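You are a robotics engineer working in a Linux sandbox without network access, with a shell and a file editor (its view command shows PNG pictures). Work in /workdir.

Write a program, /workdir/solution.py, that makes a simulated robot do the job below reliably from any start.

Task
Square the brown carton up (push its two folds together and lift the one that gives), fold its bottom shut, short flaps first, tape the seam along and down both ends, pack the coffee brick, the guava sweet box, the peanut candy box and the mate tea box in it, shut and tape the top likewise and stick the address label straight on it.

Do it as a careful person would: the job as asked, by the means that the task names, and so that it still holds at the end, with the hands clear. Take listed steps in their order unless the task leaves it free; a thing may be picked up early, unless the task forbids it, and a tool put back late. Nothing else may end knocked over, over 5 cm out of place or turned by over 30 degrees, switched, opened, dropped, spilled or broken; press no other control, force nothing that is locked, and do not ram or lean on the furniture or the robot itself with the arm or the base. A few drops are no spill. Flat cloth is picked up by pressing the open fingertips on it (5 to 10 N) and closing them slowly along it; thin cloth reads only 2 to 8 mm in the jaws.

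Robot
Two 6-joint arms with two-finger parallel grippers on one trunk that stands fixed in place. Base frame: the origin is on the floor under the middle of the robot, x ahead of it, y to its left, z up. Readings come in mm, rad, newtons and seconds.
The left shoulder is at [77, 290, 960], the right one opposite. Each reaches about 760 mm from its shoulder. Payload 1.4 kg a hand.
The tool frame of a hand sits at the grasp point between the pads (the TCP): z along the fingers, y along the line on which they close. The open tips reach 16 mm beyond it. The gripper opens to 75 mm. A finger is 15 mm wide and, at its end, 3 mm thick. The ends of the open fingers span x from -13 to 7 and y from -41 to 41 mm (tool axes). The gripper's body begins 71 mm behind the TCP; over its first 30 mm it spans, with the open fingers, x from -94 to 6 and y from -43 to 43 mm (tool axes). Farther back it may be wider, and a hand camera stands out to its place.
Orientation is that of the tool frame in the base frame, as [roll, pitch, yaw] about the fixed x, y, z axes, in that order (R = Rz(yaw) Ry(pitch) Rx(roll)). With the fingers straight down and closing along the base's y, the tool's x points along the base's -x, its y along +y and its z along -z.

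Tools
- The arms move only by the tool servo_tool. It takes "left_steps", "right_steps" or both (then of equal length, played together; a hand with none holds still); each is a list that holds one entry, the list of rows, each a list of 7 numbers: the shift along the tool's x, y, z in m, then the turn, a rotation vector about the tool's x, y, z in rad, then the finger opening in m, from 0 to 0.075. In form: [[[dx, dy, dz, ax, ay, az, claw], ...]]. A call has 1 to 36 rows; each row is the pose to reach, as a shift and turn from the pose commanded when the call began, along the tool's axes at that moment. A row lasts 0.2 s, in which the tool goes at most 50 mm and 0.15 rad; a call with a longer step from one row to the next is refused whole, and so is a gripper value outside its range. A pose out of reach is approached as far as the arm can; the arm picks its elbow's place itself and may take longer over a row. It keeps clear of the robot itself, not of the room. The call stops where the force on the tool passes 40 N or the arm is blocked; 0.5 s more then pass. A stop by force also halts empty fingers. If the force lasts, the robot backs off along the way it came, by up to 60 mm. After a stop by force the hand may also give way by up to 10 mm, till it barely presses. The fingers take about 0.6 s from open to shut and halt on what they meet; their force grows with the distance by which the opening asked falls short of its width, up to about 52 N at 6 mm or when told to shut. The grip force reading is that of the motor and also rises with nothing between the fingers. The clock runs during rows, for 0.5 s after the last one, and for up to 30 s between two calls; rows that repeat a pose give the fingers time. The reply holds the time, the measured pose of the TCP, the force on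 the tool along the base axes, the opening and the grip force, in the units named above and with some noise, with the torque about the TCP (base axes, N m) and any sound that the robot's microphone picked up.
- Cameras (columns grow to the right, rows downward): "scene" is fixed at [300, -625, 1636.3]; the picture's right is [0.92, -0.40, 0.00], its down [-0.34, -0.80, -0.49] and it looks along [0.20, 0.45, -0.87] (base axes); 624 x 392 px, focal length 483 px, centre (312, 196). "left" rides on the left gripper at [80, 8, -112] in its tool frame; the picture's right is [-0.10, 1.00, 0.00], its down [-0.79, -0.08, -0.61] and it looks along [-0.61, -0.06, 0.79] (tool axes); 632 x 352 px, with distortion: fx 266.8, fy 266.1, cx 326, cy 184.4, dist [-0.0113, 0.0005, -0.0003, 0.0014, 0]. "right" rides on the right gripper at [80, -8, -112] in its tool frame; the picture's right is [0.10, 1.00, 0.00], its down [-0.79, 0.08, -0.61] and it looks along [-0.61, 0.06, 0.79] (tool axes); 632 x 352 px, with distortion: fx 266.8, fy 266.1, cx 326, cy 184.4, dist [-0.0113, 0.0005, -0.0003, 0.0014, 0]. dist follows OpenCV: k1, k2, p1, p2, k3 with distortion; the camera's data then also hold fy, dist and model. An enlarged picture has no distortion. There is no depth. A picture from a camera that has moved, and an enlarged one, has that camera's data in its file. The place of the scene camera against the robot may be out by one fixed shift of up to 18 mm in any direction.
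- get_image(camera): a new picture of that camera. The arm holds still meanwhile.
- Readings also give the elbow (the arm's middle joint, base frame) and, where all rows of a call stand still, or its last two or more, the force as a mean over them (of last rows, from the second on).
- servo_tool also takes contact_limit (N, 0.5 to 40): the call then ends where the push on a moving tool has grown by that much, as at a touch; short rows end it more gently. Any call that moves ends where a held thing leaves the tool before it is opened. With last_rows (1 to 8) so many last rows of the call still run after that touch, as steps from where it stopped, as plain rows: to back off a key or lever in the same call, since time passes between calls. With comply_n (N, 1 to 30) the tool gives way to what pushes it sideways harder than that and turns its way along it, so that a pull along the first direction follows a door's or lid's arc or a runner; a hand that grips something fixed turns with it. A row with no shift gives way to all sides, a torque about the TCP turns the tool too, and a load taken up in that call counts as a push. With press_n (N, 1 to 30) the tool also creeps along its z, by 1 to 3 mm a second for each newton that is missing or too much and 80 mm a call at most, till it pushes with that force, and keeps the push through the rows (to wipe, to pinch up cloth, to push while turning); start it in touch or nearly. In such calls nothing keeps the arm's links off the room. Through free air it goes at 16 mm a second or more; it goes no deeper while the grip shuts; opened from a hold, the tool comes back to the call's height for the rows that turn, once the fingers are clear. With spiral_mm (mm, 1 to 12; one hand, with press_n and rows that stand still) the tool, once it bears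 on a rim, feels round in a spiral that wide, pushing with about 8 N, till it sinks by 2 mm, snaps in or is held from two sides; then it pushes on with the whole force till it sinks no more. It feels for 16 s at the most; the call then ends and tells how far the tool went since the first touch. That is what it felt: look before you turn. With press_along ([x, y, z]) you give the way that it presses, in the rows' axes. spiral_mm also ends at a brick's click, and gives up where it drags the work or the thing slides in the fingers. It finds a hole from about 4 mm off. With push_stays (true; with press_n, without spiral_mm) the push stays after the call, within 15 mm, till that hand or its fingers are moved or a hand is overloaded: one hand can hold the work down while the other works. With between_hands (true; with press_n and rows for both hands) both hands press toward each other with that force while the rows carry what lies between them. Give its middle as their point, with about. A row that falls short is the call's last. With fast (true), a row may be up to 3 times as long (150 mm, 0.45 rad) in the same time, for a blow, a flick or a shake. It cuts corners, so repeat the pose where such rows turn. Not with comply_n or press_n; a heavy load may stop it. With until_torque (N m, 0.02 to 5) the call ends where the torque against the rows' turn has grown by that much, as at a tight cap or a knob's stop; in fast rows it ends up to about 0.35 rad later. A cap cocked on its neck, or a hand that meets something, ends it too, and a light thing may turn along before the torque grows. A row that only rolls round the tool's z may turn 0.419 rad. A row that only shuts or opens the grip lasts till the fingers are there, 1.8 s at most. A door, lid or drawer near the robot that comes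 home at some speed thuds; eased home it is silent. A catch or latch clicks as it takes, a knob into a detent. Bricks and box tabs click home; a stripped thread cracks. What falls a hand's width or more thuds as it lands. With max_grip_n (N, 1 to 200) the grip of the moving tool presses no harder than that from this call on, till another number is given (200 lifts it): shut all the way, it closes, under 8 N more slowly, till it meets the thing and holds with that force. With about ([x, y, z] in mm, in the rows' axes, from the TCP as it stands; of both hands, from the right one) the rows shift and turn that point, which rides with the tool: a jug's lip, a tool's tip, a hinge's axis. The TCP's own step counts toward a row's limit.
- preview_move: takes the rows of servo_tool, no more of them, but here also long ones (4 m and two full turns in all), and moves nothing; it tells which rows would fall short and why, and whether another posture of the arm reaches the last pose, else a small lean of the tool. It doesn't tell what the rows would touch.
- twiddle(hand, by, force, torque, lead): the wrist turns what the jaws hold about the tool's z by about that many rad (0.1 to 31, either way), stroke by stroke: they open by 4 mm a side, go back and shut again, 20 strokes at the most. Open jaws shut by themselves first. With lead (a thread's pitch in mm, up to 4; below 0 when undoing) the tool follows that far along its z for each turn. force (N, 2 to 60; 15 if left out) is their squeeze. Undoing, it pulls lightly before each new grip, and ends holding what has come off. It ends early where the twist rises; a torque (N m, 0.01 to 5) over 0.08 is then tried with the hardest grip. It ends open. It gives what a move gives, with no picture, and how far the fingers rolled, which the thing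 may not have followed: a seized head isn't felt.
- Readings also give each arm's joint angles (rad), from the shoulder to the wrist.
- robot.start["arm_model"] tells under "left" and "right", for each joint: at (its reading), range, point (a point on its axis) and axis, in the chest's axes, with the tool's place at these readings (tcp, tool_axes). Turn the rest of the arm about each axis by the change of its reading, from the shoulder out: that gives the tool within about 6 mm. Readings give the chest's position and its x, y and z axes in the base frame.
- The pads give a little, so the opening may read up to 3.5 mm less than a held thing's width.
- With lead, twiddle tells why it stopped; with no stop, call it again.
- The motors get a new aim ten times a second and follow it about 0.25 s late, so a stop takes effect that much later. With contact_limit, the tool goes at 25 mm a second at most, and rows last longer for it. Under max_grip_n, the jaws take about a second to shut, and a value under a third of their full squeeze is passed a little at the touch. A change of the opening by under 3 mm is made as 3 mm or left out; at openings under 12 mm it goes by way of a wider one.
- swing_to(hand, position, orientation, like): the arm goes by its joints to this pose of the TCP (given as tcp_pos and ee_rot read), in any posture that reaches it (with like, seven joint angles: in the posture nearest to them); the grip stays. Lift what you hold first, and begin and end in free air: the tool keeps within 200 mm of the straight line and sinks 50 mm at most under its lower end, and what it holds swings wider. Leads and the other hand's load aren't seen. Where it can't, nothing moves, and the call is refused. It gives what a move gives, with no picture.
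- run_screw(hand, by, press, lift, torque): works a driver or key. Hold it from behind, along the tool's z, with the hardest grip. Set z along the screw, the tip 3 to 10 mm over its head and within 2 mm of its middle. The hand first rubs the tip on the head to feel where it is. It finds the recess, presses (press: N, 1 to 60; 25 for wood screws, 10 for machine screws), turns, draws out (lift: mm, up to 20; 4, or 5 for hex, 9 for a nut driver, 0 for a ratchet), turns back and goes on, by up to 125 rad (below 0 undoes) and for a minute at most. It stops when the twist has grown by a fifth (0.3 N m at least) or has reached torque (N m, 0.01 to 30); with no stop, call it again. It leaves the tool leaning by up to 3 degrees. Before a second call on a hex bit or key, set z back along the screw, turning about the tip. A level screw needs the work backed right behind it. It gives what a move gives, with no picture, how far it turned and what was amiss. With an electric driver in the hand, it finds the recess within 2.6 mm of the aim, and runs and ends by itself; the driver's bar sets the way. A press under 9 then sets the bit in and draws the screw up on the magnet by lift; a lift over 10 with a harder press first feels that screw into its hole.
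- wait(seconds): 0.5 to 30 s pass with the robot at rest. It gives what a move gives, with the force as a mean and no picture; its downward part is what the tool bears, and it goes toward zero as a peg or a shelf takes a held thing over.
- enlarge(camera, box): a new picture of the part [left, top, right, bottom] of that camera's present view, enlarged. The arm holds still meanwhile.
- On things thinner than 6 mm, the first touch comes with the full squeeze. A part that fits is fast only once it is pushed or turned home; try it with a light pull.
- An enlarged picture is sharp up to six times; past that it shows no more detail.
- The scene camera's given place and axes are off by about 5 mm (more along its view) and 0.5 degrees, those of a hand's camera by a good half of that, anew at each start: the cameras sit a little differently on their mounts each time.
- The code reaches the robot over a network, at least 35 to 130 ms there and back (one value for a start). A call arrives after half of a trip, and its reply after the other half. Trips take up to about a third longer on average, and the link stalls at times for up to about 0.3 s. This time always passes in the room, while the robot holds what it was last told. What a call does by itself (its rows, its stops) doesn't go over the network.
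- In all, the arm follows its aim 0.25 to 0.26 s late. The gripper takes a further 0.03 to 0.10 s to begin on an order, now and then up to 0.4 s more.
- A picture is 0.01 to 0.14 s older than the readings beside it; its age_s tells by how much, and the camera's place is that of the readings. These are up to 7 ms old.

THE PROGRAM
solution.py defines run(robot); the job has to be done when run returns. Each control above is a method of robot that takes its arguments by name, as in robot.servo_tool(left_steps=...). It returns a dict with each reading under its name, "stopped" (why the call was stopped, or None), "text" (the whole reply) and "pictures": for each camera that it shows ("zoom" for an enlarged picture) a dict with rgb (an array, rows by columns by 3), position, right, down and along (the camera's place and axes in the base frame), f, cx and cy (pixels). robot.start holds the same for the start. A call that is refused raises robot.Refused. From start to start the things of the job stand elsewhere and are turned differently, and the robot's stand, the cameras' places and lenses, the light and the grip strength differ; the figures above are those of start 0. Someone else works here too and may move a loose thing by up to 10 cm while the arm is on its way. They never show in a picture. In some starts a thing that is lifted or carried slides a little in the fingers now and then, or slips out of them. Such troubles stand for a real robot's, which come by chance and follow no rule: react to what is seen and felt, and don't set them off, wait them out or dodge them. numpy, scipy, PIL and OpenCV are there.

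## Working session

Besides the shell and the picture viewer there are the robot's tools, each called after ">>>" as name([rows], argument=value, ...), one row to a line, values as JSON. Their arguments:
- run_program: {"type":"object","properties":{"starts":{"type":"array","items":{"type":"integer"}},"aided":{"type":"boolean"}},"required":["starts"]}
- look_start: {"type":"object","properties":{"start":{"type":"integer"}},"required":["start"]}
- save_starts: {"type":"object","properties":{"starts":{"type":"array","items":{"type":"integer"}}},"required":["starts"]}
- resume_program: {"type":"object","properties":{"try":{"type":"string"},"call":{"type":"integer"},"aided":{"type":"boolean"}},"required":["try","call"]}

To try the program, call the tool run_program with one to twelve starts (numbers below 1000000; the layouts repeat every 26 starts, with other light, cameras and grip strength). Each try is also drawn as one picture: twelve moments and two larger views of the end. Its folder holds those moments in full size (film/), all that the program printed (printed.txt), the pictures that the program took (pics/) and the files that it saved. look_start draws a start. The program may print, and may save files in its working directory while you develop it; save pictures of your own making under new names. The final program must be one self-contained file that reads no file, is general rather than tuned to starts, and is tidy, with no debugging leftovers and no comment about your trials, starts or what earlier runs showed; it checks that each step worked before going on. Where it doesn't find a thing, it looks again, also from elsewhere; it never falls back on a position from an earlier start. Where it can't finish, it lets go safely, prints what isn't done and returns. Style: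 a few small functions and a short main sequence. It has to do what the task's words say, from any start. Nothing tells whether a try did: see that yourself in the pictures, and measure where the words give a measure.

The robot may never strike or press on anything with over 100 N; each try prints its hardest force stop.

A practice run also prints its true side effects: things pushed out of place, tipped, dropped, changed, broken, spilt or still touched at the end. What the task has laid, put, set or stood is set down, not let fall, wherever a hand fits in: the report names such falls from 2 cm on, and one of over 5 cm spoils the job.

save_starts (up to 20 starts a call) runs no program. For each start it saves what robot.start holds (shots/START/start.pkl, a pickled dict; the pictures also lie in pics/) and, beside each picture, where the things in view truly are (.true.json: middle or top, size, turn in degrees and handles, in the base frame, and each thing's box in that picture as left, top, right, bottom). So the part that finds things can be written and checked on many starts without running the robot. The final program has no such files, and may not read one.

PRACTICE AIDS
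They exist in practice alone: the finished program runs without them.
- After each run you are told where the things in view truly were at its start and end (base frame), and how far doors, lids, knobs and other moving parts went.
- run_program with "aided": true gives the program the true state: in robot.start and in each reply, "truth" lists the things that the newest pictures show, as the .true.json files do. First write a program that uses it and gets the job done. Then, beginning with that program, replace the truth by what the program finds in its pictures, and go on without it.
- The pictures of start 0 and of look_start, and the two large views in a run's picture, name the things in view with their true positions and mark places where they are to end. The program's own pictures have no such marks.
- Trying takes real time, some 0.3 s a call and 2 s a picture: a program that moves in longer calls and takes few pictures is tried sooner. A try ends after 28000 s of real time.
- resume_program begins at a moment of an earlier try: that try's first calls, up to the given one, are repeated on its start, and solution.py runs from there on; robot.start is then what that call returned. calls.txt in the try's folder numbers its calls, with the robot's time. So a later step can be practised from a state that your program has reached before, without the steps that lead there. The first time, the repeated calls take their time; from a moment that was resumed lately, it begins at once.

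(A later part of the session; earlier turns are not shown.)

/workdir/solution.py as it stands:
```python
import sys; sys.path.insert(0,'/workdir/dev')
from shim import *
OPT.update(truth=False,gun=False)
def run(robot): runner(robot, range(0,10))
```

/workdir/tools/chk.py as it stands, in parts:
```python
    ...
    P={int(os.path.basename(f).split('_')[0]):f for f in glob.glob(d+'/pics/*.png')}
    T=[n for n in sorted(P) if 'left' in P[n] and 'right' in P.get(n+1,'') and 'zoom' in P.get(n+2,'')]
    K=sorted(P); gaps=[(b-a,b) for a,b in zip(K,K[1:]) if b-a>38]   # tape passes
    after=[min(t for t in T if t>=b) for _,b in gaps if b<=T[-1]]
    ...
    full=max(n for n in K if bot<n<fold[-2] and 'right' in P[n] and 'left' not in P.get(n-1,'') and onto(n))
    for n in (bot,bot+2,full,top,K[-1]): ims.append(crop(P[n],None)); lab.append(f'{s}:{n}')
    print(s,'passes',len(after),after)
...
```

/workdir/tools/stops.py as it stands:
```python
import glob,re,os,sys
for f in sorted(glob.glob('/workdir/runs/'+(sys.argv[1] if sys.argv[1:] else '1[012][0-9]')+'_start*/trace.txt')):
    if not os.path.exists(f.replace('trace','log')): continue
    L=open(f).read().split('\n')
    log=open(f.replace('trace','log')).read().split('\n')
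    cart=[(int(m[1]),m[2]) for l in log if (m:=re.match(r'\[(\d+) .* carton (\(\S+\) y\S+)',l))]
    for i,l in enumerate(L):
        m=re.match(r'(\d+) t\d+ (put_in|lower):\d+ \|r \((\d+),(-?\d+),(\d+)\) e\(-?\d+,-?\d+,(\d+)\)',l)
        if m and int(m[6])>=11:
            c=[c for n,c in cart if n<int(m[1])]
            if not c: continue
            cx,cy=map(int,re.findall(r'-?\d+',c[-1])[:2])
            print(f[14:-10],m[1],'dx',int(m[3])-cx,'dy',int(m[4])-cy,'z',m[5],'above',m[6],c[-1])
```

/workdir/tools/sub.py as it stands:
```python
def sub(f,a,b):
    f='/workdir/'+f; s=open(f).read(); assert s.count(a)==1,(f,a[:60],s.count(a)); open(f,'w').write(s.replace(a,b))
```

>>> run_program(starts=[149,151,153,154,155,166,170], aided=true)

```text
start 149: the program ran to its end; ended at 1377 s after 614 calls; force stops 0; side effects: none; picture: runs/128_start149/film.png
truly, at the start (base frame, mm): brown carton middle [415.0, -149.0, 742.0], turned -76.0 degrees; coffee brick middle [449.0, 49.0, 764.0], turned 91.0 degrees; brown carton inside top [372.0, -160.0, 818.0], turned -76.0 degrees; guava sweet box middle [451.0, 149.0, 761.0], turned 86.0 degrees; peanut candy box middle [363.0, 51.0, 763.0], turned 88.0 degrees; mate tea box middle [365.0, 151.0, 764.0], turned 92.0 degrees; address label middle [574.0, 87.0, 815.0], turned -86.0 degrees; brown carton left bottom flap middle [327.0, -145.0, 748.0], turned to 0.0 degrees (shut 90.0, open 0.0); brown carton front bottom flap middle [329.0, -171.0, 742.0], turned to 0.0 degrees (shut 90.0, open 0.0); brown carton back bottom flap middle [366.0, -316.0, 751.0], turned to 0.0 degrees (shut 90.0, open 0.0); brown carton left wall middle [409.0, -124.0, 748.0], turned to 2.0 degrees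 (shut 90.0, open 0.0); brown carton back wall middle [452.0, -294.0, 751.0], turned to 178.0 degrees (shut 90.0, open 0.0); brown carton right bottom flap middle [376.0, -339.0, 744.0], turned to -0.0 degrees (shut 90.0, open 0.0); brown carton right wall middle [459.0, -318.0, 744.0], turned to 2.0 degrees (shut 90.0, open 0.0); brown carton left top flap middle [491.0, -103.0, 748.0], turned to 0.0 degrees (shut 90.0, open 0.0); brown carton front top flap middle [501.0, -127.0, 742.0], turned to 0.0 degrees (shut 90.0, open 0.0)
truly, at the end (base frame, mm): brown carton middle [481.0, -158.0, 792.0], turned -48.0 degrees; address label middle [401.0, -239.0, 845.0], turned -141.0 degrees; brown carton back top flap middle [397.0, -237.0, 843.0], turned to 90.3 degrees (shut 90.0, open 0.0); brown carton right top flap middle [467.0, -258.0, 839.0], turned to 90.0 degrees (shut 90.0, open 0.0); brown carton back wall middle [368.0, -262.0, 792.0], turned to 90.6 degrees (shut 90.0, open 0.0); brown carton left top flap middle [382.0, -163.0, 839.0], turned to 90.0 degrees (shut 90.0, open 0.0); brown carton front top flap middle [453.0, -184.0, 843.0], turned to 90.2 degrees (shut 90.0, open 0.0); brown carton right wall middle [493.0, -286.0, 792.0], turned to 89.4 degrees (shut 90.0, open 0.0); brown carton left wall middle [356.0, -135.0, 792.0], turned to 89.4 degrees (shut 90.0, open 0.0); red tape gun middle [491.0, -544.0, 769.0], turned -9.0 degrees
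truly, parts that move: brown carton left bottom flap turns from 90 (shut) to 0 (open) degrees: 0 at the start, 0 to 127.5 on the way, 89.8 at the end; brown carton front bottom flap turns from 90 (shut) to 0 (open) degrees: 0 at the start, -1.5 to 90.3 on the way, 90.2 at the end; brown carton back bottom flap turns from 90 (shut) to 0 (open) degrees: 0 at the start, -11.1 to 90.3 on the way, 90 at the end; brown carton left wall turns from 90 (shut) to 0 (open) degrees: 2 at the start, 2 to 135 on the way, 89.4 at the end; brown carton back wall turns from 90 (shut) to 0 (open) degrees: 178 at the start, 45 to 178 on the way, 90.6 at the end; brown carton right bottom flap turns from 90 (shut) to 0 (open) degrees: -0 at the start, -0.1 to 130.9 on the way, 89.7 at the end; brown carton right wall turns from 90 (shut) to 0 (open) degrees: 2 at the start, 2 to 135 on the way, 89.4 at the end; brown carton left top flap turns from 90 (shut) to 0 (open) degrees: 0 at the start, -2 to 111.8 on the way, 90 at the end

start 151: the program ran to its end; ended at 1304 s after 590 calls; force stops 0; side effects: none; picture: runs/128_start151/film.png
truly, at the start (base frame, mm): brown carton middle [464.0, -249.0, 742.0], turned -74.0 degrees; coffee brick middle [372.0, 159.0, 764.0], turned -90.0 degrees; brown carton inside top [422.0, -261.0, 818.0], turned -74.0 degrees; guava sweet box middle [368.0, 59.0, 761.0], turned -95.0 degrees; peanut candy box middle [458.0, 155.0, 763.0], turned -93.0 degrees; mate tea box middle [454.0, 55.0, 764.0], turned -89.0 degrees; address label middle [574.0, 8.0, 815.0], turned -73.0 degrees; brown carton left bottom flap middle [376.0, -248.0, 748.0], turned to 0.0 degrees (shut 90.0, open 0.0); brown carton front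 bottom flap middle [379.0, -273.0, 742.0], turned to 0.0 degrees (shut 90.0, open 0.0); brown carton left wall middle [458.0, -225.0, 748.0], turned to 2.0 degrees (shut 90.0, open 0.0); brown carton back bottom flap middle [420.0, -418.0, 751.0], turned to 0.0 degrees (shut 90.0, open 0.0); brown carton left top flap middle [539.0, -202.0, 748.0], turned to 0.0 degrees (shut 90.0, open 0.0); brown carton back wall middle [505.0, -393.0, 751.0], turned to 178.0 degrees (shut 90.0, open 0.0); brown carton front top flap middle [550.0, -225.0, 742.0], turned to 0.0 degrees (shut 90.0, open 0.0); brown carton back top flap middle [591.0, -369.0, 751.0], turned to 0.0 degrees (shut 90.0, open 0.0); pantry tray middle [413.0, 107.0, 746.0], turned -92.0 degrees
truly, at the end (base frame, mm): brown carton middle [481.0, -162.0, 792.0], turned -48.0 degrees; address label middle [406.0, -232.0, 845.0], turned -139.0 degrees; brown carton back top flap middle [396.0, -239.0, 843.0], turned to 90.3 degrees (shut 90.0, open 0.0); brown carton right top flap middle [467.0, -261.0, 839.0], turned to 90.0 degrees (shut 90.0, open 0.0); brown carton back wall middle [367.0, -265.0, 792.0], turned to 90.1 degrees (shut 90.0, open 0.0); brown carton front top flap middle [453.0, -187.0, 843.0], turned to 90.2 degrees (shut 90.0, open 0.0); brown carton left top flap middle [382.0, -166.0, 839.0], turned to 90.0 degrees (shut 90.0, open 0.0); brown carton right wall middle [492.0, -289.0, 792.0], turned to 89.9 degrees (shut 90.0, open 0.0); brown carton left wall middle [356.0, -137.0, 792.0], turned to 89.9 degrees (shut 90.0, open 0.0); brown carton front bottom flap middle [453.0, -187.0, 742.0], turned to 90.0 degrees (shut 90.0, open 0.0); red tape gun middle [466.0, -599.0,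 769.0], turned 3.0 degrees
truly, parts that move: brown carton left bottom flap turns from 90 (shut) to 0 (open) degrees: 0 at the start, 0 to 123.8 on the way, 89.7 at the end; brown carton front bottom flap turns from 90 (shut) to 0 (open) degrees: 0 at the start, -2 to 90.3 on the way, 90 at the end; brown carton left wall turns from 90 (shut) to 0 (open) degrees: 2 at the start, 2 to 135 on the way, 89.9 at the end; brown carton back bottom flap turns from 90 (shut) to 0 (open) degrees: 0 at the start, -11.7 to 90.3 on the way, 90 at the end; brown carton left top flap turns from 90 (shut) to 0 (open) degrees: 0 at the start, -1.3 to 110.5 on the way, 90 at the end; brown carton back wall turns from 90 (shut) to 0 (open) degrees: 178 at the start, 45 to 178 on the way, 90.1 at the end; brown carton front top flap turns from 90 (shut) to 0 (open) degrees: 0 at the start, -12.1 to 90.3 on the way, 90.2 at the end; brown carton back top flap turns from 90 (shut) to 0 (open) degrees: 0 at the start, -2.3 to 90.3 on the way, 90.3 at the end

start 153: the program ran to its end; ended at 1307 s after 574 calls; force stops 0; side effects: none; picture: runs/128_start153/film.png
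truly, at the start (base frame, mm): brown carton middle [523.0, -213.0, 742.0], turned -80.0 degrees; coffee brick middle [405.0, 68.0, 764.0], turned -85.0 degrees; brown carton inside top [479.0, -220.0, 818.0], turned -80.0 degrees; guava sweet box middle [411.0, -32.0, 761.0], turned -90.0 degrees; peanut candy box middle [491.0, 73.0, 763.0], turned -88.0 degrees; mate tea box middle [497.0, -27.0, 764.0], turned -84.0 degrees; address label middle [625.0, 72.0, 815.0], turned -100.0 degrees; brown carton left bottom flap middle [435.0, -202.0, 748.0], turned to 0.0 degrees (shut 90.0, open 0.0); brown carton front bottom flap middle [436.0, -228.0, 742.0], turned to 0.0 degrees (shut 90.0, open 0.0); brown carton back bottom flap middle [461.0, -375.0, 751.0], turned to 0.0 degrees (shut 90.0, open 0.0); brown carton left wall middle [519.0, -188.0, 748.0], turned to 2.0 degrees (shut 90.0, open 0.0); brown carton back wall middle [548.0, -361.0, 751.0], turned to 178.0 degrees (shut 90.0, open 0.0); brown carton left top flap middle [603.0, -174.0, 748.0], turned to 0.0 degrees (shut 90.0, open 0.0); pantry tray middle [451.0, 21.0, 746.0], turned -87.0 degrees; brown carton front top flap middle [611.0, -198.0, 742.0], turned to 0.0 degrees (shut 90.0, open 0.0); brown carton back top flap middle [636.0, -346.0, 751.0], turned to 0.0 degrees (shut 90.0, open 0.0)
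truly, at the end (base frame, mm): brown carton middle [482.0, -177.0, 792.0], turned -48.0 degrees; address label middle [403.0, -250.0, 845.0], turned -141.0 degrees; brown carton back top flap middle [397.0, -255.0, 843.0], turned to 90.3 degrees (shut 90.0, open 0.0); brown carton right top flap middle [467.0, -276.0, 839.0], turned to 90.0 degrees (shut 90.0, open 0.0); brown carton back wall middle [368.0, -280.0, 792.0], turned to 90.5 degrees (shut 90.0, open 0.0); brown carton left top flap middle [383.0, -181.0, 839.0], turned to 90.0 degrees (shut 90.0, open 0.0); brown carton front top flap middle [454.0, -203.0, 843.0], turned to 90.2 degrees (shut 90.0, open 0.0); brown carton right wall middle [493.0, -305.0, 792.0], turned to 89.5 degrees (shut 90.0, open 0.0); brown carton left wall middle [357.0, -153.0, 792.0], turned to 89.5 degrees (shut 90.0, open 0.0); red tape gun middle [529.0, -538.0, 769.0], turned -16.0 degrees; pantry tray middle [451.0, 21.0, 746.0], turned -87.0 degrees
truly, parts that move: brown carton left bottom flap turns from 90 (shut) to 0 (open) degrees: 0 at the start, 0 to 122.4 on the way, 89.7 at the end; brown carton front bottom flap turns from 90 (shut) to 0 (open) degrees: 0 at the start, -1.5 to 90.3 on the way, 90 at the end; brown carton back bottom flap turns from 90 (shut) to 0 (open) degrees: 0 at the start, -11.1 to 90.3 on the way, 90 at the end; brown carton left wall turns from 90 (shut) to 0 (open) degrees: 2 at the start, 2 to 135 on the way, 89.5 at the end; brown carton back wall turns from 90 (shut) to 0 (open) degrees: 178 at the start, 45 to 178 on the way, 90.5 at the end; brown carton left top flap turns from 90 (shut) to 0 (open) degrees: 0 at the start, -2.5 to 111.8 on the way, 90 at the end; brown carton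 front top flap turns from 90 (shut) to 0 (open) degrees: 0 at the start, -18.6 to 90.3 on the way, 90.2 at the end; brown carton back top flap turns from 90 (shut) to 0 (open) degrees: 0 at the start, -1.9 to 90.3 on the way, 90.3 at the end

start 154: the program ran to its end; ended at 1365 s after 604 calls; force stops 0; side effects: none; picture: runs/128_start154/film.png
truly, at the start (base frame, mm): brown carton middle [494.0, -153.0, 742.0], turned -81.0 degrees; coffee brick middle [435.0, 163.0, 764.0], turned -87.0 degrees; brown carton inside top [449.0, -160.0, 818.0], turned -81.0 degrees; guava sweet box middle [437.0, 63.0, 761.0], turned -92.0 degrees; peanut candy box middle [521.0, 164.0, 763.0], turned -90.0 degrees; mate tea box middle [523.0, 64.0, 764.0], turned -86.0 degrees; address label middle [624.0, 117.0, 815.0], turned -93.0 degrees; brown carton left bottom flap middle [406.0, -142.0, 748.0], turned to 0.0 degrees (shut 90.0, open 0.0); brown carton front bottom flap middle [406.0, -167.0, 742.0], turned to 0.0 degrees (shut 90.0, open 0.0); brown carton left wall middle [489.0, -128.0, 748.0], turned to 2.0 degrees (shut 90.0, open 0.0); pantry tray middle [479.0, 114.0, 746.0], turned -89.0 degrees; brown carton back bottom flap middle [430.0, -315.0, 751.0], turned to 0.0 degrees (shut 90.0, open 0.0); brown carton right bottom flap middle [438.0, -339.0, 744.0], turned to -0.0 degrees (shut 90.0, open 0.0); brown carton back wall middle [518.0, -301.0, 751.0], turned to 178.0 degrees (shut 90.0, open 0.0); brown carton left top flap middle [573.0, -114.0, 748.0], turned to 0.0 degrees (shut 90.0, open 0.0); brown carton front top flap middle [581.0, -139.0, 742.0], turned to 0.0 degrees (shut 90.0, open 0.0)
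truly, at the end (base frame, mm): brown carton middle [484.0, -163.0, 792.0], turned -48.0 degrees; address label middle [409.0, -240.0, 845.0], turned -137.0 degrees; brown carton back top flap middle [398.0, -241.0, 843.0], turned to 90.2 degrees (shut 90.0, open 0.0); brown carton right top flap middle [469.0, -262.0, 839.0], turned to 89.9 degrees (shut 90.0, open 0.0); brown carton back wall middle [370.0, -266.0, 792.0], turned to 90.2 degrees (shut 90.0, open 0.0); brown carton front top flap middle [455.0, -189.0, 843.0], turned to 90.2 degrees (shut 90.0, open 0.0); brown carton left top flap middle [384.0, -167.0, 839.0], turned to 89.9 degrees (shut 90.0, open 0.0); brown carton right wall middle [495.0, -291.0, 792.0], turned to 89.8 degrees (shut 90.0, open 0.0); brown carton right bottom flap middle [469.0, -262.0, 745.0], turned to 89.7 degrees (shut 90.0, open 0.0); brown carton left wall middle [359.0, -139.0, 792.0], turned to 89.8 degrees (shut 90.0, open 0.0); red tape gun middle [554.0, -470.0, 769.0], turned -4.0 degrees
truly, parts that move: brown carton left bottom flap turns from 90 (shut) to 0 (open) degrees: 0 at the start, 0 to 124.2 on the way, 89.7 at the end; brown carton front bottom flap turns from 90 (shut) to 0 (open) degrees: 0 at the start, -1.5 to 90.3 on the way, 90 at the end; brown carton left wall turns from 90 (shut) to 0 (open) degrees: 2 at the start, 2 to 135 on the way, 89.8 at the end; brown carton back bottom flap turns from 90 (shut) to 0 (open) degrees: 0 at the start, -11.1 to 90.3 on the way, 90 at the end; brown carton right bottom flap turns from 90 (shut) to 0 (open) degrees: -0 at the start, -0.1 to 131.1 on the way, 89.7 at the end; brown carton back wall turns from 90 (shut) to 0 (open) degrees: 178 at the start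, 45 to 178 on the way, 90.2 at the end; brown carton left top flap turns from 90 (shut) to 0 (open) degrees: 0 at the start, -1.4 to 110.2 on the way, 89.9 at the end; brown carton front top flap turns from 90 (shut) to 0 (open) degrees: 0 at the start, -18.6 to 90.3 on the way, 90.2 at the end

start 155: the program ran to its end; ended at 1337 s after 574 calls; force stops 0; side effects: none; picture: runs/128_start155/film.png
truly, at the start (base frame, mm): brown carton middle [443.0, -193.0, 742.0], turned -105.0 degrees; coffee brick middle [364.0, 108.0, 764.0], turned -83.0 degrees; brown carton inside top [400.0, -182.0, 818.0], turned -105.0 degrees; guava sweet box middle [373.0, 8.0, 761.0], turned -88.0 degrees; peanut candy box middle [450.0, 115.0, 763.0], turned -86.0 degrees; mate tea box middle [458.0, 15.0, 764.0], turned -82.0 degrees; address label middle [568.0, 34.0, 815.0], turned -109.0 degrees; brown carton back bottom flap middle [319.0, -316.0, 751.0], turned to 0.0 degrees (shut 90.0, open 0.0); brown carton front bottom flap middle [357.0, -171.0, 742.0], turned to 0.0 degrees (shut 90.0, open 0.0); brown carton left bottom flap middle [367.0, -148.0, 748.0], turned to 0.0 degrees (shut 90.0, open 0.0); brown carton back wall middle [405.0, -338.0, 751.0], turned to 178.0 degrees (shut 90.0, open 0.0); brown carton left wall middle [450.0, -169.0, 748.0], turned to 2.0 degrees (shut 90.0, open 0.0); brown carton back top flap middle [491.0, -361.0, 751.0], turned to 0.0 degrees (shut 90.0, open 0.0); brown carton left top flap middle [532.0, -191.0, 748.0], turned to 0.0 degrees (shut 90.0, open 0.0); brown carton front top flap middle [529.0, -216.0, 742.0], turned to 0.0 degrees (shut 90.0, open 0.0); pantry tray middle [411.0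, 61.0, 746.0], turned -85.0 degrees
truly, at the end (base frame, mm): brown carton middle [486.0, -163.0, 792.0], turned -47.0 degrees; address label middle [414.0, -235.0, 845.0], turned -137.0 degrees; brown carton back top flap middle [403.0, -243.0, 843.0], turned to 90.3 degrees (shut 90.0, open 0.0); brown carton right top flap middle [474.0, -263.0, 839.0], turned to 90.0 degrees (shut 90.0, open 0.0); brown carton back wall middle [375.0, -269.0, 792.0], turned to 90.6 degrees (shut 90.0, open 0.0); brown carton left top flap middle [387.0, -169.0, 839.0], turned to 90.0 degrees (shut 90.0, open 0.0); brown carton front top flap middle [458.0, -189.0, 843.0], turned to 90.2 degrees (shut 90.0, open 0.0); brown carton right wall middle [500.0, -290.0, 792.0], turned to 89.4 degrees (shut 90.0, open 0.0); brown carton left wall middle [361.0, -142.0, 792.0], turned to 89.4 degrees (shut 90.0, open 0.0); red tape gun middle [491.0, -564.0, 769.0], turned -18.0 degrees; pantry tray middle [411.0, 61.0, 746.0], turned -85.0 degrees
truly, parts that move: brown carton back bottom flap turns from 90 (shut) to 0 (open) degrees: 0 at the start, -12.1 to 90.3 on the way, 90 at the end; brown carton front bottom flap turns from 90 (shut) to 0 (open) degrees: 0 at the start, -2 to 90.3 on the way, 90 at the end; brown carton left bottom flap turns from 90 (shut) to 0 (open) degrees: 0 at the start, -1.5 to 125.7 on the way, 89.7 at the end; brown carton back wall turns from 90 (shut) to 0 (open) degrees: 178 at the start, 45 to 178 on the way, 90.6 at the end; brown carton left wall turns from 90 (shut) to 0 (open) degrees: 2 at the start, 2 to 135 on the way, 89.4 at the end; brown carton back top flap turns from 90 (shut) to 0 (open) degrees: 0 at the start, -1.8 to 90.3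 on the way, 90.3 at the end; brown carton left top flap turns from 90 (shut) to 0 (open) degrees: 0 at the start, -4.1 to 111.2 on the way, 90 at the end; brown carton front top flap turns from 90 (shut) to 0 (open) degrees: 0 at the start, -12.4 to 90.3 on the way, 90.2 at the end

start 166: the program ran to its end; ended at 1315 s after 568 calls; force stops 0; side effects: none; picture: runs/128_start166/film.png
truly, at the start (base frame, mm): brown carton middle [394.0, -170.0, 742.0], turned -98.0 degrees; coffee brick middle [339.0, 158.0, 764.0], turned -101.0 degrees; brown carton inside top [350.0, -164.0, 818.0], turned -98.0 degrees; guava sweet box middle [316.0, 60.0, 761.0], turned -106.0 degrees; peanut candy box middle [422.0, 139.0, 763.0], turned -104.0 degrees; mate tea box middle [400.0, 41.0, 764.0], turned -100.0 degrees; address label middle [526.0, 20.0, 815.0], turned -90.0 degrees; pantry tray middle [369.0, 99.0, 746.0], turned -103.0 degrees; brown carton back bottom flap middle [285.0, -306.0, 751.0], turned to 0.0 degrees (shut 90.0, open 0.0); brown carton front bottom flap middle [306.0, -158.0, 742.0], turned to 0.0 degrees (shut 90.0, open 0.0); brown carton left bottom flap middle [314.0, -134.0, 748.0], turned to 0.0 degrees (shut 90.0, open 0.0); brown carton back wall middle [373.0, -319.0, 751.0], turned to 178.0 degrees (shut 90.0, open 0.0); brown carton left wall middle [398.0, -146.0, 748.0], turned to 2.0 degrees (shut 90.0, open 0.0); brown carton right bottom flap middle [286.0, -332.0, 744.0], turned to -0.0 degrees (shut 90.0, open 0.0); brown carton right wall middle [370.0, -344.0, 744.0], turned to 2.0 degrees (shut 90.0, open 0.0); brown carton left top flap middle [482.0, -158.0, 748.0], turned to 0.0 degrees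 (shut 90.0, open 0.0)
truly, at the end (base frame, mm): brown carton middle [483.0, -167.0, 792.0], turned -49.0 degrees; address label middle [403.0, -245.0, 845.0], turned -139.0 degrees; brown carton back top flap middle [397.0, -244.0, 843.0], turned to 90.2 degrees (shut 90.0, open 0.0); brown carton right top flap middle [467.0, -266.0, 839.0], turned to 89.9 degrees (shut 90.0, open 0.0); brown carton back wall middle [368.0, -270.0, 792.0], turned to 90.5 degrees (shut 90.0, open 0.0); brown carton left top flap middle [383.0, -170.0, 839.0], turned to 89.9 degrees (shut 90.0, open 0.0); brown carton front top flap middle [454.0, -192.0, 843.0], turned to 90.2 degrees (shut 90.0, open 0.0); brown carton right wall middle [493.0, -295.0, 792.0], turned to 89.5 degrees (shut 90.0, open 0.0); brown carton left wall middle [358.0, -142.0, 792.0], turned to 89.5 degrees (shut 90.0, open 0.0); red tape gun middle [422.0, -596.0, 769.0], turned 17.0 degrees; label feeder middle [559.0, 19.0, 777.0], turned -90.0 degrees
truly, parts that move: brown carton back bottom flap turns from 90 (shut) to 0 (open) degrees: 0 at the start, -11.8 to 90.3 on the way, 90 at the end; brown carton front bottom flap turns from 90 (shut) to 0 (open) degrees: 0 at the start, -1.5 to 90.3 on the way, 90 at the end; brown carton left bottom flap turns from 90 (shut) to 0 (open) degrees: 0 at the start, 0 to 124.8 on the way, 89.7 at the end; brown carton back wall turns from 90 (shut) to 0 (open) degrees: 178 at the start, 45 to 178 on the way, 90.5 at the end; brown carton left wall turns from 90 (shut) to 0 (open) degrees: 2 at the start, 2 to 135 on the way, 89.5 at the end; brown carton right bottom flap turns from 90 (shut) to 0 (open) degrees: -0 at the start, -0.1 to 131.1 on the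 way, 89.7 at the end; brown carton right wall turns from 90 (shut) to 0 (open) degrees: 2 at the start, 2 to 135 on the way, 89.5 at the end; brown carton left top flap turns from 90 (shut) to 0 (open) degrees: 0 at the start, -0.1 to 110.6 on the way, 89.9 at the end

start 170: the program ran to its end; ended at 1375 s after 610 calls; force stops 0; side effects: none; picture: runs/128_start170/film.png
truly, at the start (base frame, mm): brown carton middle [510.0, -250.0, 742.0], turned -90.0 degrees; coffee brick middle [422.0, 60.0, 764.0], turned -88.0 degrees; brown carton inside top [465.0, -250.0, 818.0], turned -90.0 degrees; guava sweet box middle [422.0, -40.0, 761.0], turned -93.0 degrees; peanut candy box middle [508.0, 60.0, 763.0], turned -91.0 degrees; mate tea box middle [508.0, -40.0, 764.0], turned -87.0 degrees; address label middle [622.0, 0.0, 815.0], turned -90.0 degrees; brown carton left bottom flap middle [425.0, -225.0, 748.0], turned to 0.0 degrees (shut 90.0, open 0.0); brown carton front bottom flap middle [421.0, -250.0, 742.0], turned to 0.0 degrees (shut 90.0, open 0.0); brown carton left wall middle [510.0, -225.0, 748.0], turned to 2.0 degrees (shut 90.0, open 0.0); brown carton back bottom flap middle [421.0, -400.0, 751.0], turned to 0.0 degrees (shut 90.0, open 0.0); brown carton right bottom flap middle [425.0, -425.0, 744.0], turned to -0.0 degrees (shut 90.0, open 0.0); brown carton back wall middle [510.0, -400.0, 751.0], turned to 178.0 degrees (shut 90.0, open 0.0); pantry tray middle [465.0, 10.0, 746.0], turned -90.0 degrees; brown carton left top flap middle [595.0, -225.0, 748.0], turned to 0.0 degrees (shut 90.0, open 0.0); brown carton front top flap middle [599.0, -250.0, 742.0], turned to 0.0 degrees (shut 90.0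, open 0.0)
truly, at the end (base frame, mm): brown carton middle [482.0, -189.0, 792.0], turned -50.0 degrees; address label middle [396.0, -267.0, 845.0], turned -141.0 degrees; brown carton back top flap middle [395.0, -265.0, 843.0], turned to 90.2 degrees (shut 90.0, open 0.0); brown carton right top flap middle [465.0, -288.0, 839.0], turned to 89.9 degrees (shut 90.0, open 0.0); brown carton back wall middle [366.0, -290.0, 792.0], turned to 90.3 degrees (shut 90.0, open 0.0); brown carton left top flap middle [383.0, -191.0, 839.0], turned to 89.9 degrees (shut 90.0, open 0.0); brown carton front top flap middle [453.0, -214.0, 843.0], turned to 90.2 degrees (shut 90.0, open 0.0); brown carton right wall middle [490.0, -317.0, 792.0], turned to 89.7 degrees (shut 90.0, open 0.0); brown carton left wall middle [358.0, -162.0, 792.0], turned to 89.7 degrees (shut 90.0, open 0.0); brown carton front bottom flap middle [453.0, -214.0, 742.0], turned to 90.0 degrees (shut 90.0, open 0.0); red tape gun middle [535.0, -602.0, 769.0], turned -1.0 degrees; pantry tray middle [465.0, 10.0, 746.0], turned -90.0 degrees
truly, parts that move: brown carton left bottom flap turns from 90 (shut) to 0 (open) degrees: 0 at the start, 0 to 127.2 on the way, 89.7 at the end; brown carton front bottom flap turns from 90 (shut) to 0 (open) degrees: 0 at the start, -1.5 to 90.3 on the way, 90 at the end; brown carton left wall turns from 90 (shut) to 0 (open) degrees: 2 at the start, 2 to 135 on the way, 89.7 at the end; brown carton back bottom flap turns from 90 (shut) to 0 (open) degrees: 0 at the start, -11.8 to 90.3 on the way, 90 at the end; brown carton right bottom flap turns from 90 (shut) to 0 (open) degrees: -0 at the start, -0.1 to 128.9 on the way, 89.7 at the end; brown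 carton back wall turns from 90 (shut) to 0 (open) degrees: 178 at the start, 45 to 178 on the way, 90.3 at the end; brown carton left top flap turns from 90 (shut) to 0 (open) degrees: 0 at the start, 0 to 114.9 on the way, 89.9 at the end; brown carton front top flap turns from 90 (shut) to 0 (open) degrees: 0 at the start, -13.4 to 90.3 on the way, 90.2 at the end
```

```bash
cd /workdir; grep -E "#|PRINT|!!|NOT SEEN" runs/128_start*/log.txt | grep -v "leant on" | sed -E 's/runs\/128_start//; s/\/log.txt://; s/the commanded pose.*//' | cut -c1-170; python3 tools/stops.py 128; python3 tools/chk.py 128
```

```text
149  # 392 <genexpr>>lower:1981 stopped in row 3 (right hand): the force on the tool changed by as much as was asked; 
151  # 427 <genexpr>>lower:1981 stopped in row 3 (right hand): the force on the tool changed by as much as was asked; 
154  # 361 <genexpr>>lower:1981 stopped in row 3 (right hand): the force on the tool changed by as much as was asked; 
170  # 446 <genexpr>>lower:1981 stopped in row 3 (right hand): the force on the tool changed by as much as was asked; 
128_start170 446 dx -23 dy 26 z 784 above 15 (428,-215,794) y-87
149 passes 2 [345, 613]
151 passes 2 [320, 587]Traceback (most recent call last):
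  File "/workdir/tools/chk.py", line 27, in <module>
    full=max(n for n in K if bot<n<fold[-2] and 'right' in P[n] and 'left' not in P.get(n-1,'') and onto(n))
  File "/workdir/tools/chk.py", line 27, in <genexpr>
    full=max(n for n in K if bot<n<fold[-2] and 'right' in P[n] and 'left' not in P.get(n-1,'') and onto(n))
                                   ~~~~^^^^
IndexError: list index out of range
```

View /workdir/view/m.png

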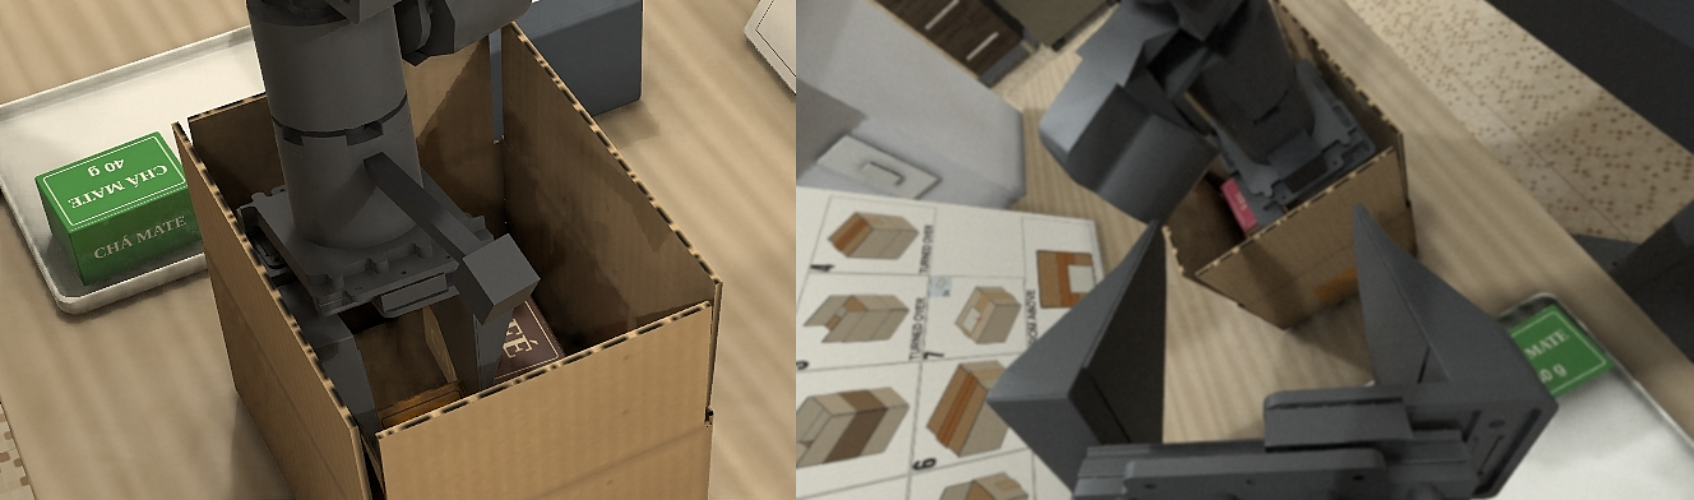

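```bash
cd /workdir && python3 - <<'E'
import glob,os
for d in sorted(glob.glob('runs/128_*')):
    K=sorted(int(os.path.basename(f).split('_')[0]) for f in glob.glob(d+'/pics/*.png'))
    print(d,[(b-a,b) for a,b in zip(K,K[1:]) if b-a>22])
E
grep -E "tape|CK" runs/128_start153/log.txt | cut -c1-150 | head -30
```

```text
runs/128_start149 [(30, 157), (43, 341), (44, 609)]
runs/128_start151 [(31, 145), (45, 316), (43, 583)]
runs/128_start153 [(32, 148), (47, 322), (42, 567)]
runs/128_start154 [(29, 143), (43, 313), (45, 601)]
runs/128_start155 [(30, 146), (48, 321), (42, 568)]
runs/128_start166 [(30, 145), (45, 313), (43, 560)]
runs/128_start170 [(30, 146), (46, 336), (45, 607)]
CK 0 call 67
[70 t=140] L1 take_gun>take:1217 tape (535,-533,740) y-15 t0 e(-1,6,0) q35
[83 t=158] L2 gun_aside>move_gun:1326 tape (540,-675,740) y0 t0 e(2,2,0) q40
CK 1 call 124
CK 2 call 206
[209 t=473] L12 take_gun>take:1217 tape (540,-675,740) y0 t0 e(2,2,0) q37
[224 t=496] L13 gun_aside>move_gun:1326 tape (517,-585,740) y30 t0 e(2,3,0) q41
[233 t=523] L14 tape>hold_shut:1744 carton (436,-240,866) y-48 t0 n90 r87 f90 l89 c89 e(0,1,0) q35
[236 t=528] L15 take_gun>take:1217 tape (520,-583,740) y30 t0 e(5,5,0) q42
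[281 t=629] L16 tape tape (514,-586,740) y30 t0 (no truth) q40
[286 t=640] L17 tape carton (440,-214,866) y-46 t0 n90 r87 f90 l87 c89 e(1,0,0) q34
CK 3 call 286
CK 4 call 315
CK 5 call 420
CK 6 call 462
[470 t=1087] L37 tape>hold_shut:1744 carton (423,-238,794) y-50 t0 n90 r86 f90 l90 c90 e(-2,1,2) q37
[473 t=1092] L38 take_gun>take:1217 tape (516,-584,740) y30 t0 e(5,5,0) q44
[515 t=1188] L39 tape tape (509,-587,740) y30 t0 (no truth) q41
[520 t=1199] L40 tape carton (424,-228,794) y-49 t0 n90 r90 f90 l90 c90 e(-1,0,2) q41
CK 7 call 520
[524 t=1212] L41 take_gun>take:1217 tape (509,-588,740) y30 t0 e(2,3,0) q42
[539 t=1238] L42 put_gun_back>move_gun:1326 tape (532,-535,740) y-16 t0 e(3,3,0) q40
CK 8 call 539
CK 9 call 574
```

```bash
cd /workdir && sed -i 's/bot<n<fold\[-2\]/bot<n<fold[-2:][0]/' tools/chk.py && python3 tools/chk.py 128
```

```text
149 passes 2 [345, 613]
151 passes 2 [320, 587]Traceback (most recent call last):
  File "/workdir/tools/chk.py", line 27, in <module>
    full=max(n for n in K if bot<n<fold[-2:][0] and 'right' in P[n] and 'left' not in P.get(n-1,'') and onto(n))
  File "/workdir/tools/chk.py", line 27, in <genexpr>
    full=max(n for n in K if bot<n<fold[-2:][0] and 'right' in P[n] and 'left' not in P.get(n-1,'') and onto(n))
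                                   ~~~~~~~~~^^^
IndexError: list index out of range
```

View /workdir/view/m.png

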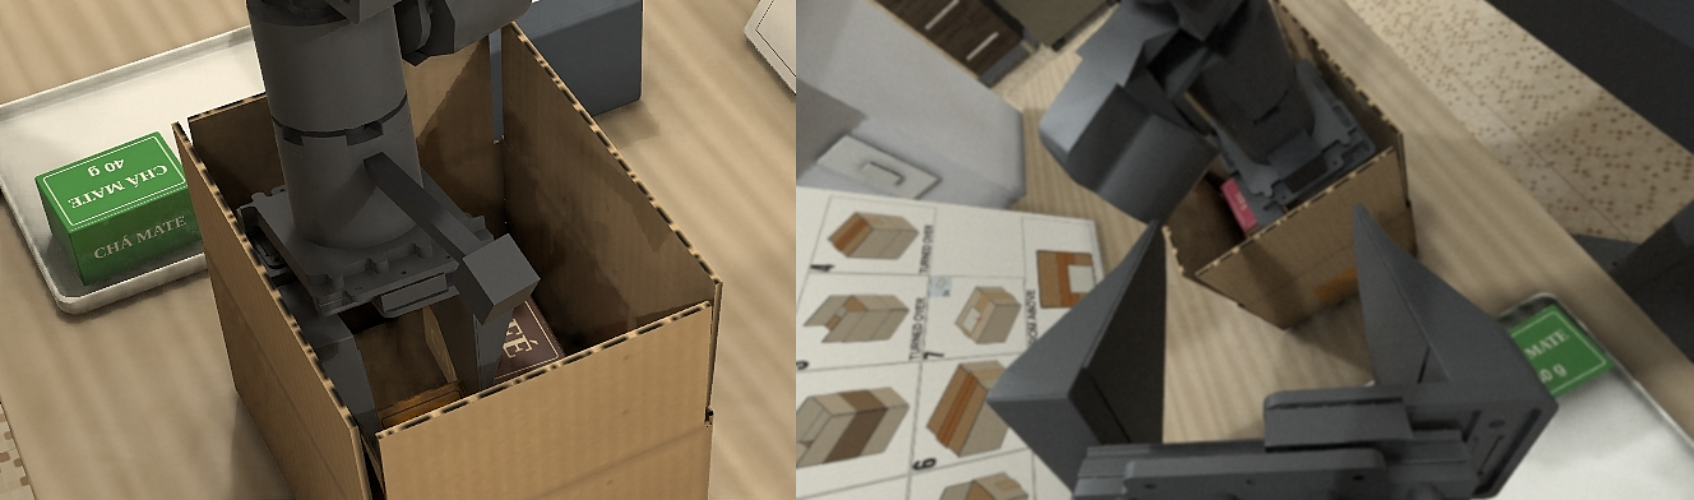

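```bash
cd /workdir && ls runs/128_start153/pics | grep png | tr '\n' ' ' | sed 's/.png//g' | cut -c900-2600; grep -E "L3[0-9]|L4[0-9]" runs/128_start153/log.txt | cut -c1-140
```

```text
_right 404_zoom 408_left 409_zoom 422_left 423_zoom 427_right 428_zoom 440_right 441_zoom 444_right 445_zoom 449_right 450_zoom 465_right 466_zoom 468_right 469_zoom 479_left 480_right 481_zoom 497_left 498_right 499_zoom 511_left 512_right 513_zoom 521_right 522_zoom 524_right 525_zoom 567_right 568_zoom 571_left 573_right 574_zoom 577_right 578_zoom 592_right 593_zoom 595_left 596_zoom 602_right 603_zoom 625_right 626_zoom 628_right 629_zoom 
[397 t=906] L30 pack>pack_next:2027 carton (420,-210,794) y-86 t0 n0 r-2 f-10 l0 c90 e(-1,2,2) q33
[402 t=922] L31 take_box>take:1217 mate (496,-28,744) y-83 t0 e(-1,-1,0) q35
[417 t=953] L32 pack_next>put_in:2009 mate (395,-165,747) y-88 t0 e(-1,0,0) q38
[420 t=957] L33 pack>pack_next:2027 carton (418,-211,794) y-87 t0 n0 r-2 f-10 l0 c90 e(-1,3,2) q30
[431 t=995] L34 fold_flaps carton (418,-213,794) y-87 t0 n0 r63 f-10 l59 c90 e(-1,1,2) q34
[448 t=1037] L35 fold_flaps carton (421,-212,794) y-87 t0 n0 r89 f38 l89 c90 e(-1,2,2) q31
[462 t=1068] L36 fold_flaps carton (425,-239,794) y-49 t0 n44 r90 f36 l90 c90 e(-1,1,2) q38
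[470 t=1087] L37 tape>hold_shut:1744 carton (423,-238,794) y-50 t0 n90 r86 f90 l90 c90 e(-2,1,2) q37
[473 t=1092] L38 take_gun>take:1217 tape (516,-584,740) y30 t0 e(5,5,0) q44
[515 t=1188] L39 tape tape (509,-587,740) y30 t0 (no truth) q41
[520 t=1199] L40 tape carton (424,-228,794) y-49 t0 n90 r90 f90 l90 c90 e(-1,0,2) q41
[524 t=1212] L41 take_gun>take:1217 tape (509,-588,740) y30 t0 e(2,3,0) q42
[539 t=1238] L42 put_gun_back>move_gun:1326 tape (532,-535,740) y-16 t0 e(3,3,0) q40
[542 t=1246] L43 stick_label>take:1217 label (621,77,815) y-9 t0 e(-4,5,0) q46
[549 t=1256] L44 label_carton>stick_label:2083 carton (425,-229,794) y-49 t0 n90 r90 f90 l90 c90 e(0,-1,2) q40
[571 t=1303] L45 label_carton>stick_label:2101 carton (425,-229,794) y-49 t0 n90 r90 f90 l90 c90 e(0,-1,2) q38
[574 t=1307] L46 label_carton label (403,-247,848) y-51 t0 e(0,3,3) q49
```

```bash
cd /workdir && python3 - <<'E'
import sys; sys.path.insert(0,'tools')
from sub import sub
sub('tools/chk.py',"""    T=[n for n in sorted(P) if 'left' in P[n] and 'right' in P.get(n+1,'') and 'zoom' in P.get(n+2,'')]
""","""    K=sorted(P); T=[a for a,b,c in zip(K,K[1:],K[2:]) if 'left' in P[a] and 'right' in P[b] and 'zoom' in P[c] and c-a<6]
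""")
sub('tools/chk.py',"(bot,bot+2,full","(bot,K[K.index(bot)+2],full")
E
python3 tools/chk.py 128
```

```text
149 passes 2 [345, 613]
151 passes 2 [320, 587]
153 passes 2 [326, 571]
154 passes 2 [317, 604]
155 passes 2 [325, 572]
166 passes 2 [317, 565]
170 passes 2 [340, 611]
```

View /workdir/view/m.png

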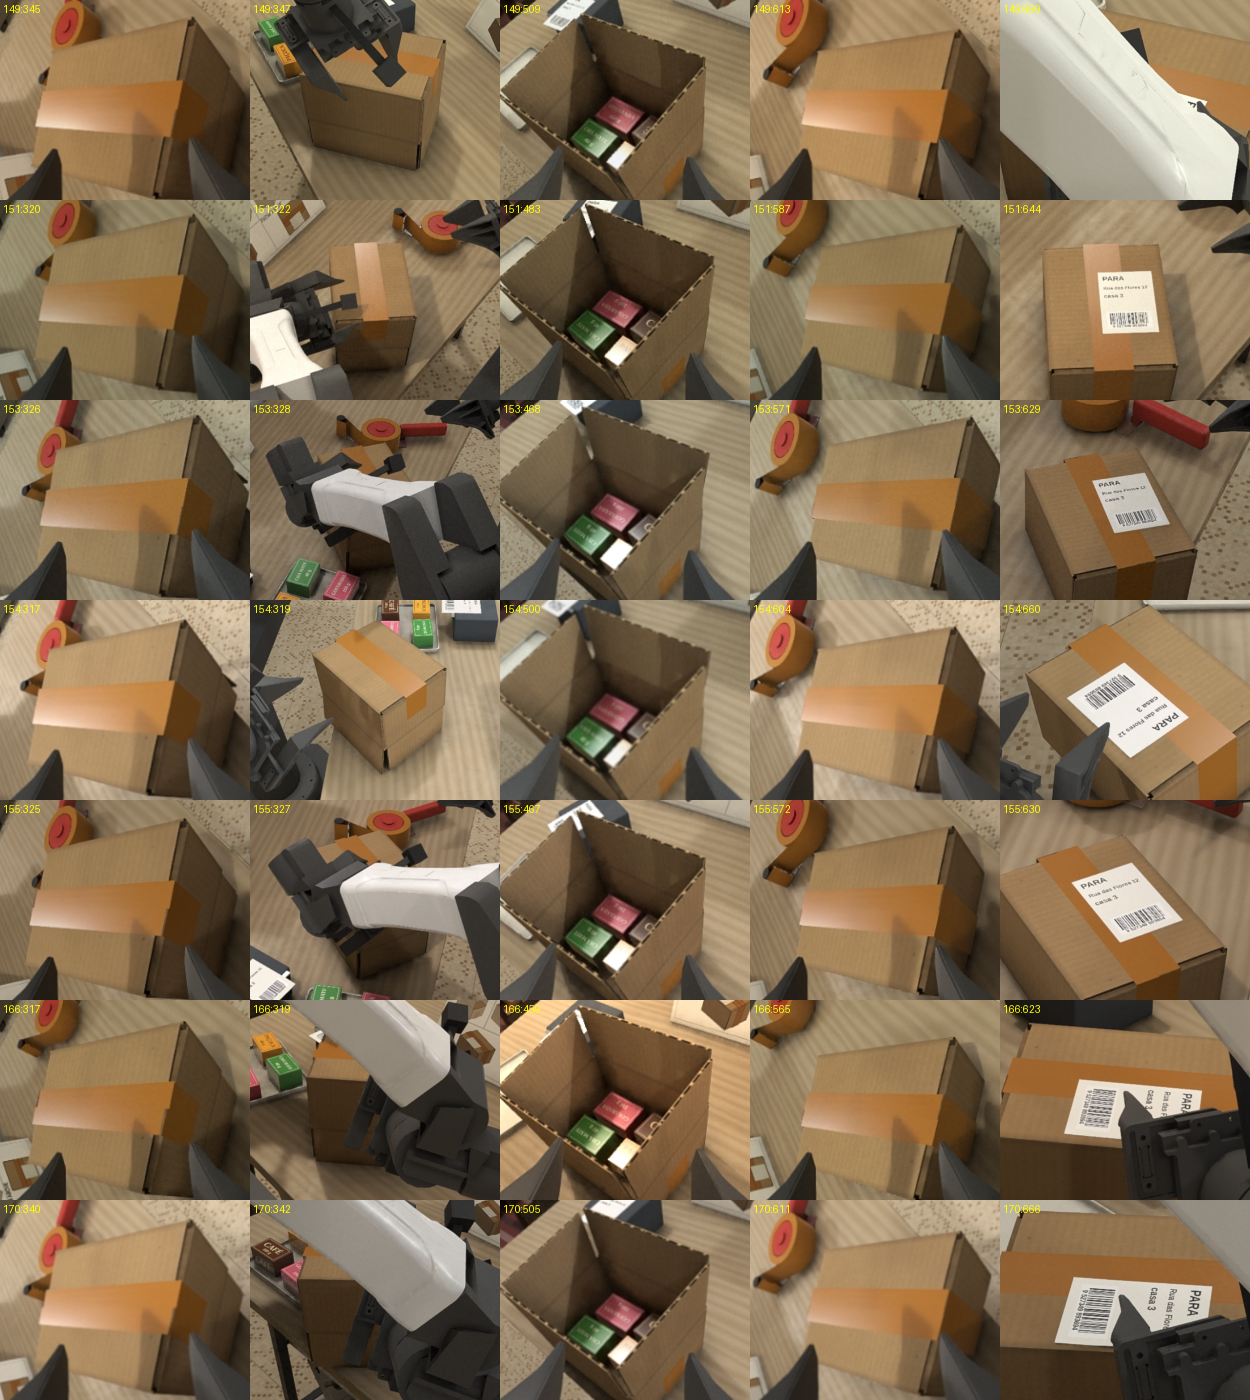

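```bash
cd /workdir && cat tools/build.py && sed -n 1,40p src/a_geometry.py && cat src/z_main.py src/n_label.py && wc -l src/*.py
```

```text
"""src/*.py -> dev/job.py (and, with 'final', solution.py)"""
import glob,sys
s='\n\n\n'.join(open(f).read().strip('\n') for f in sorted(glob.glob('/workdir/src/*.py')))+'\n'
open('/workdir/dev/job.py','w').write(s)
if 'final' in sys.argv: open('/workdir/solution.py','w').write(s)
from contextlib import suppress
from copy import copy, deepcopy
from functools import lru_cache
from itertools import product

import cv2
import numpy as np
from scipy.linalg import block_diag
from scipy.sparse import coo_matrix
from scipy.sparse.csgraph import connected_components
from scipy.spatial import cKDTree
from scipy.spatial.transform import Rotation

# ---------------------------------------------------------------- geometry (mm, degrees; joints in rad)

X, Y, Z = np.eye(3)
DOWN = np.diag([-1.0, 1, -1])
TIP = np.array([0.0, 0, 16])
STAY = np.eye(4)[None]
TABLE = 740.0


class Trouble(Exception):
    """A step that could not be done."""


def vec(*values):
    return np.array(values, float)


def norm(v):
    return np.linalg.norm(v, axis=-1)


def unit(v):
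    return np.asarray(v, float) / np.maximum(norm(v), 1e-12)[..., None]


def spun(vector):
    return cv2.Rodrigues(np.array(vector, float))[0]
# ---------------------------------------------------------------- the job

def get_ready(job):
    views = survey(job)
    points = calibrate(job, views)
    if not find_things(job, views) and not find_things(job, survey(job, aside=50)):
        raise Trouble("some things can't be found: " + ", ".join(name for name, thing in job.things.items() if not thing.seen))
    job.overview, job.clutter, job.gun_home = views[0], clutter(job, points), job.gun.frame


def shut_bottom(job):
    set_upright(job)
    fold_flaps(job)


def put_gun_back(job):
    move_gun(job, job.gun_home)


STEPS = (("find the things", get_ready), ("square the carton up", square_up), ("fold its bottom shut", shut_bottom),
         ("tape its bottom", tape), ("turn it over", turn_over), ("pack the goods", pack), ("fold its top shut", fold_flaps),
         ("tape its top", tape), ("put the tape gun back", put_gun_back), ("stick the label on", label_carton))


def run(robot):
    job = Job(robot)
    for number, (_, step) in enumerate(STEPS):
        try:
            step(job)
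        except Exception as trouble:
            print(f"Stopped, as {trouble}. Not done:", ", ".join(words for words, _ in STEPS[number:]))
            with suppress(Trouble, robot.Refused):
                withdraw(job)
            break
    for hand in SIDE:
        with suppress(Trouble, robot.Refused):
            job.park(hand)
# ---------------------------------------------------------------- the label

def label_place(carton):
    """On the near long flap, lengthwise and well inside its rim."""
    return carton.frame @ flat(0, -25, 54, 0)


def label_grip(job, away):
    """A pinch on the label's free end; the hand is swung aside as far as the carton asks."""
    carton, frames = cKDTree(skin(job.carton.parts())), [pose(share * away) @ job.label.frame for share in (0, 0.5, 1)]
    grips = [tip_at((-33, 0, 0), aim(0, 68, 90) @ rot(Y, -swung)) for swung in range(0, 41, 8)]
    return best(grips, lambda grip: min(gap(job.body("left", frame @ grip, 36), carton) for frame in frames), 18)


def dab(job, place, x):
    tool = tip_at(at(place, (x, 0, 0)), aim(10))
    job.go("right", [pose(max(0, 15 - job.read("right")[2, 3] + tool[2, 3]) * Z) @ job.read("right"), pose(12 * Z) @ tool], speed=70)
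    job.go("right", loaded("right", tool, -7 * Z), speed=30)


def stick_label(job):
    label, away = job.label, 27 * Z - 60 * job.label.frame[:3, 0]
    take(job, "left", label, label_grip(job, away), 36, (-5, 5), way_in=0.7 * away)
    job.shift("left", away, speed=40)
    job.look(job.carton, ["right"])
    place = label_place(job.carton)
    tool = job.carrying("left", pose(5 * Z) @ place)
    job.travel("left", pose(60 * Z) @ tool)
    job.go("left", pose(25 * Z) @ tool, speed=50)
    job.settle("left")
    job.go("left", tool, speed=40)
    job.travel("right", tip_at(at(place, (32, 0, 60)), aim(10)), 30)
    dab(job, place, 32)
    job.let_go("left")
    label.frame = place
    job.grip("left", 16)
    job.go("left", pose(5 * Z - 30 * place[:3, 0]) @ tool, speed=30)
    job.go("left", pose(30 * Z - 70 * place[:3, 0]) @ tool)
    job.park("left")
    for x in (10, -15, -38):
        dab(job, place, x)
    job.shift("right", 70 * Z)
    job.look(job.carton, ["right"])


def label_carton(job):
    label, carton = job.label, job.carton
    persist(job, label, lambda: near_to(label.frame, label_place(carton), 50, 180), lambda: stick_label(job))
    if not near_to(label.frame, label_place(carton), 25, 10):
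        raise Trouble("the label doesn't lie straight")
   130 src/a_geometry.py
    82 src/b_arm.py
    32 src/c_view.py
   166 src/d_rig.py
   143 src/e_calibrate.py
   161 src/f_things.py
   265 src/g_find.py
   172 src/h_job.py
   159 src/i_handle.py
   161 src/j_square.py
   226 src/k_flaps.py
   134 src/l_tape.py
   201 src/m_pack.py
    50 src/n_label.py
    37 src/z_main.py
  2119 total
```

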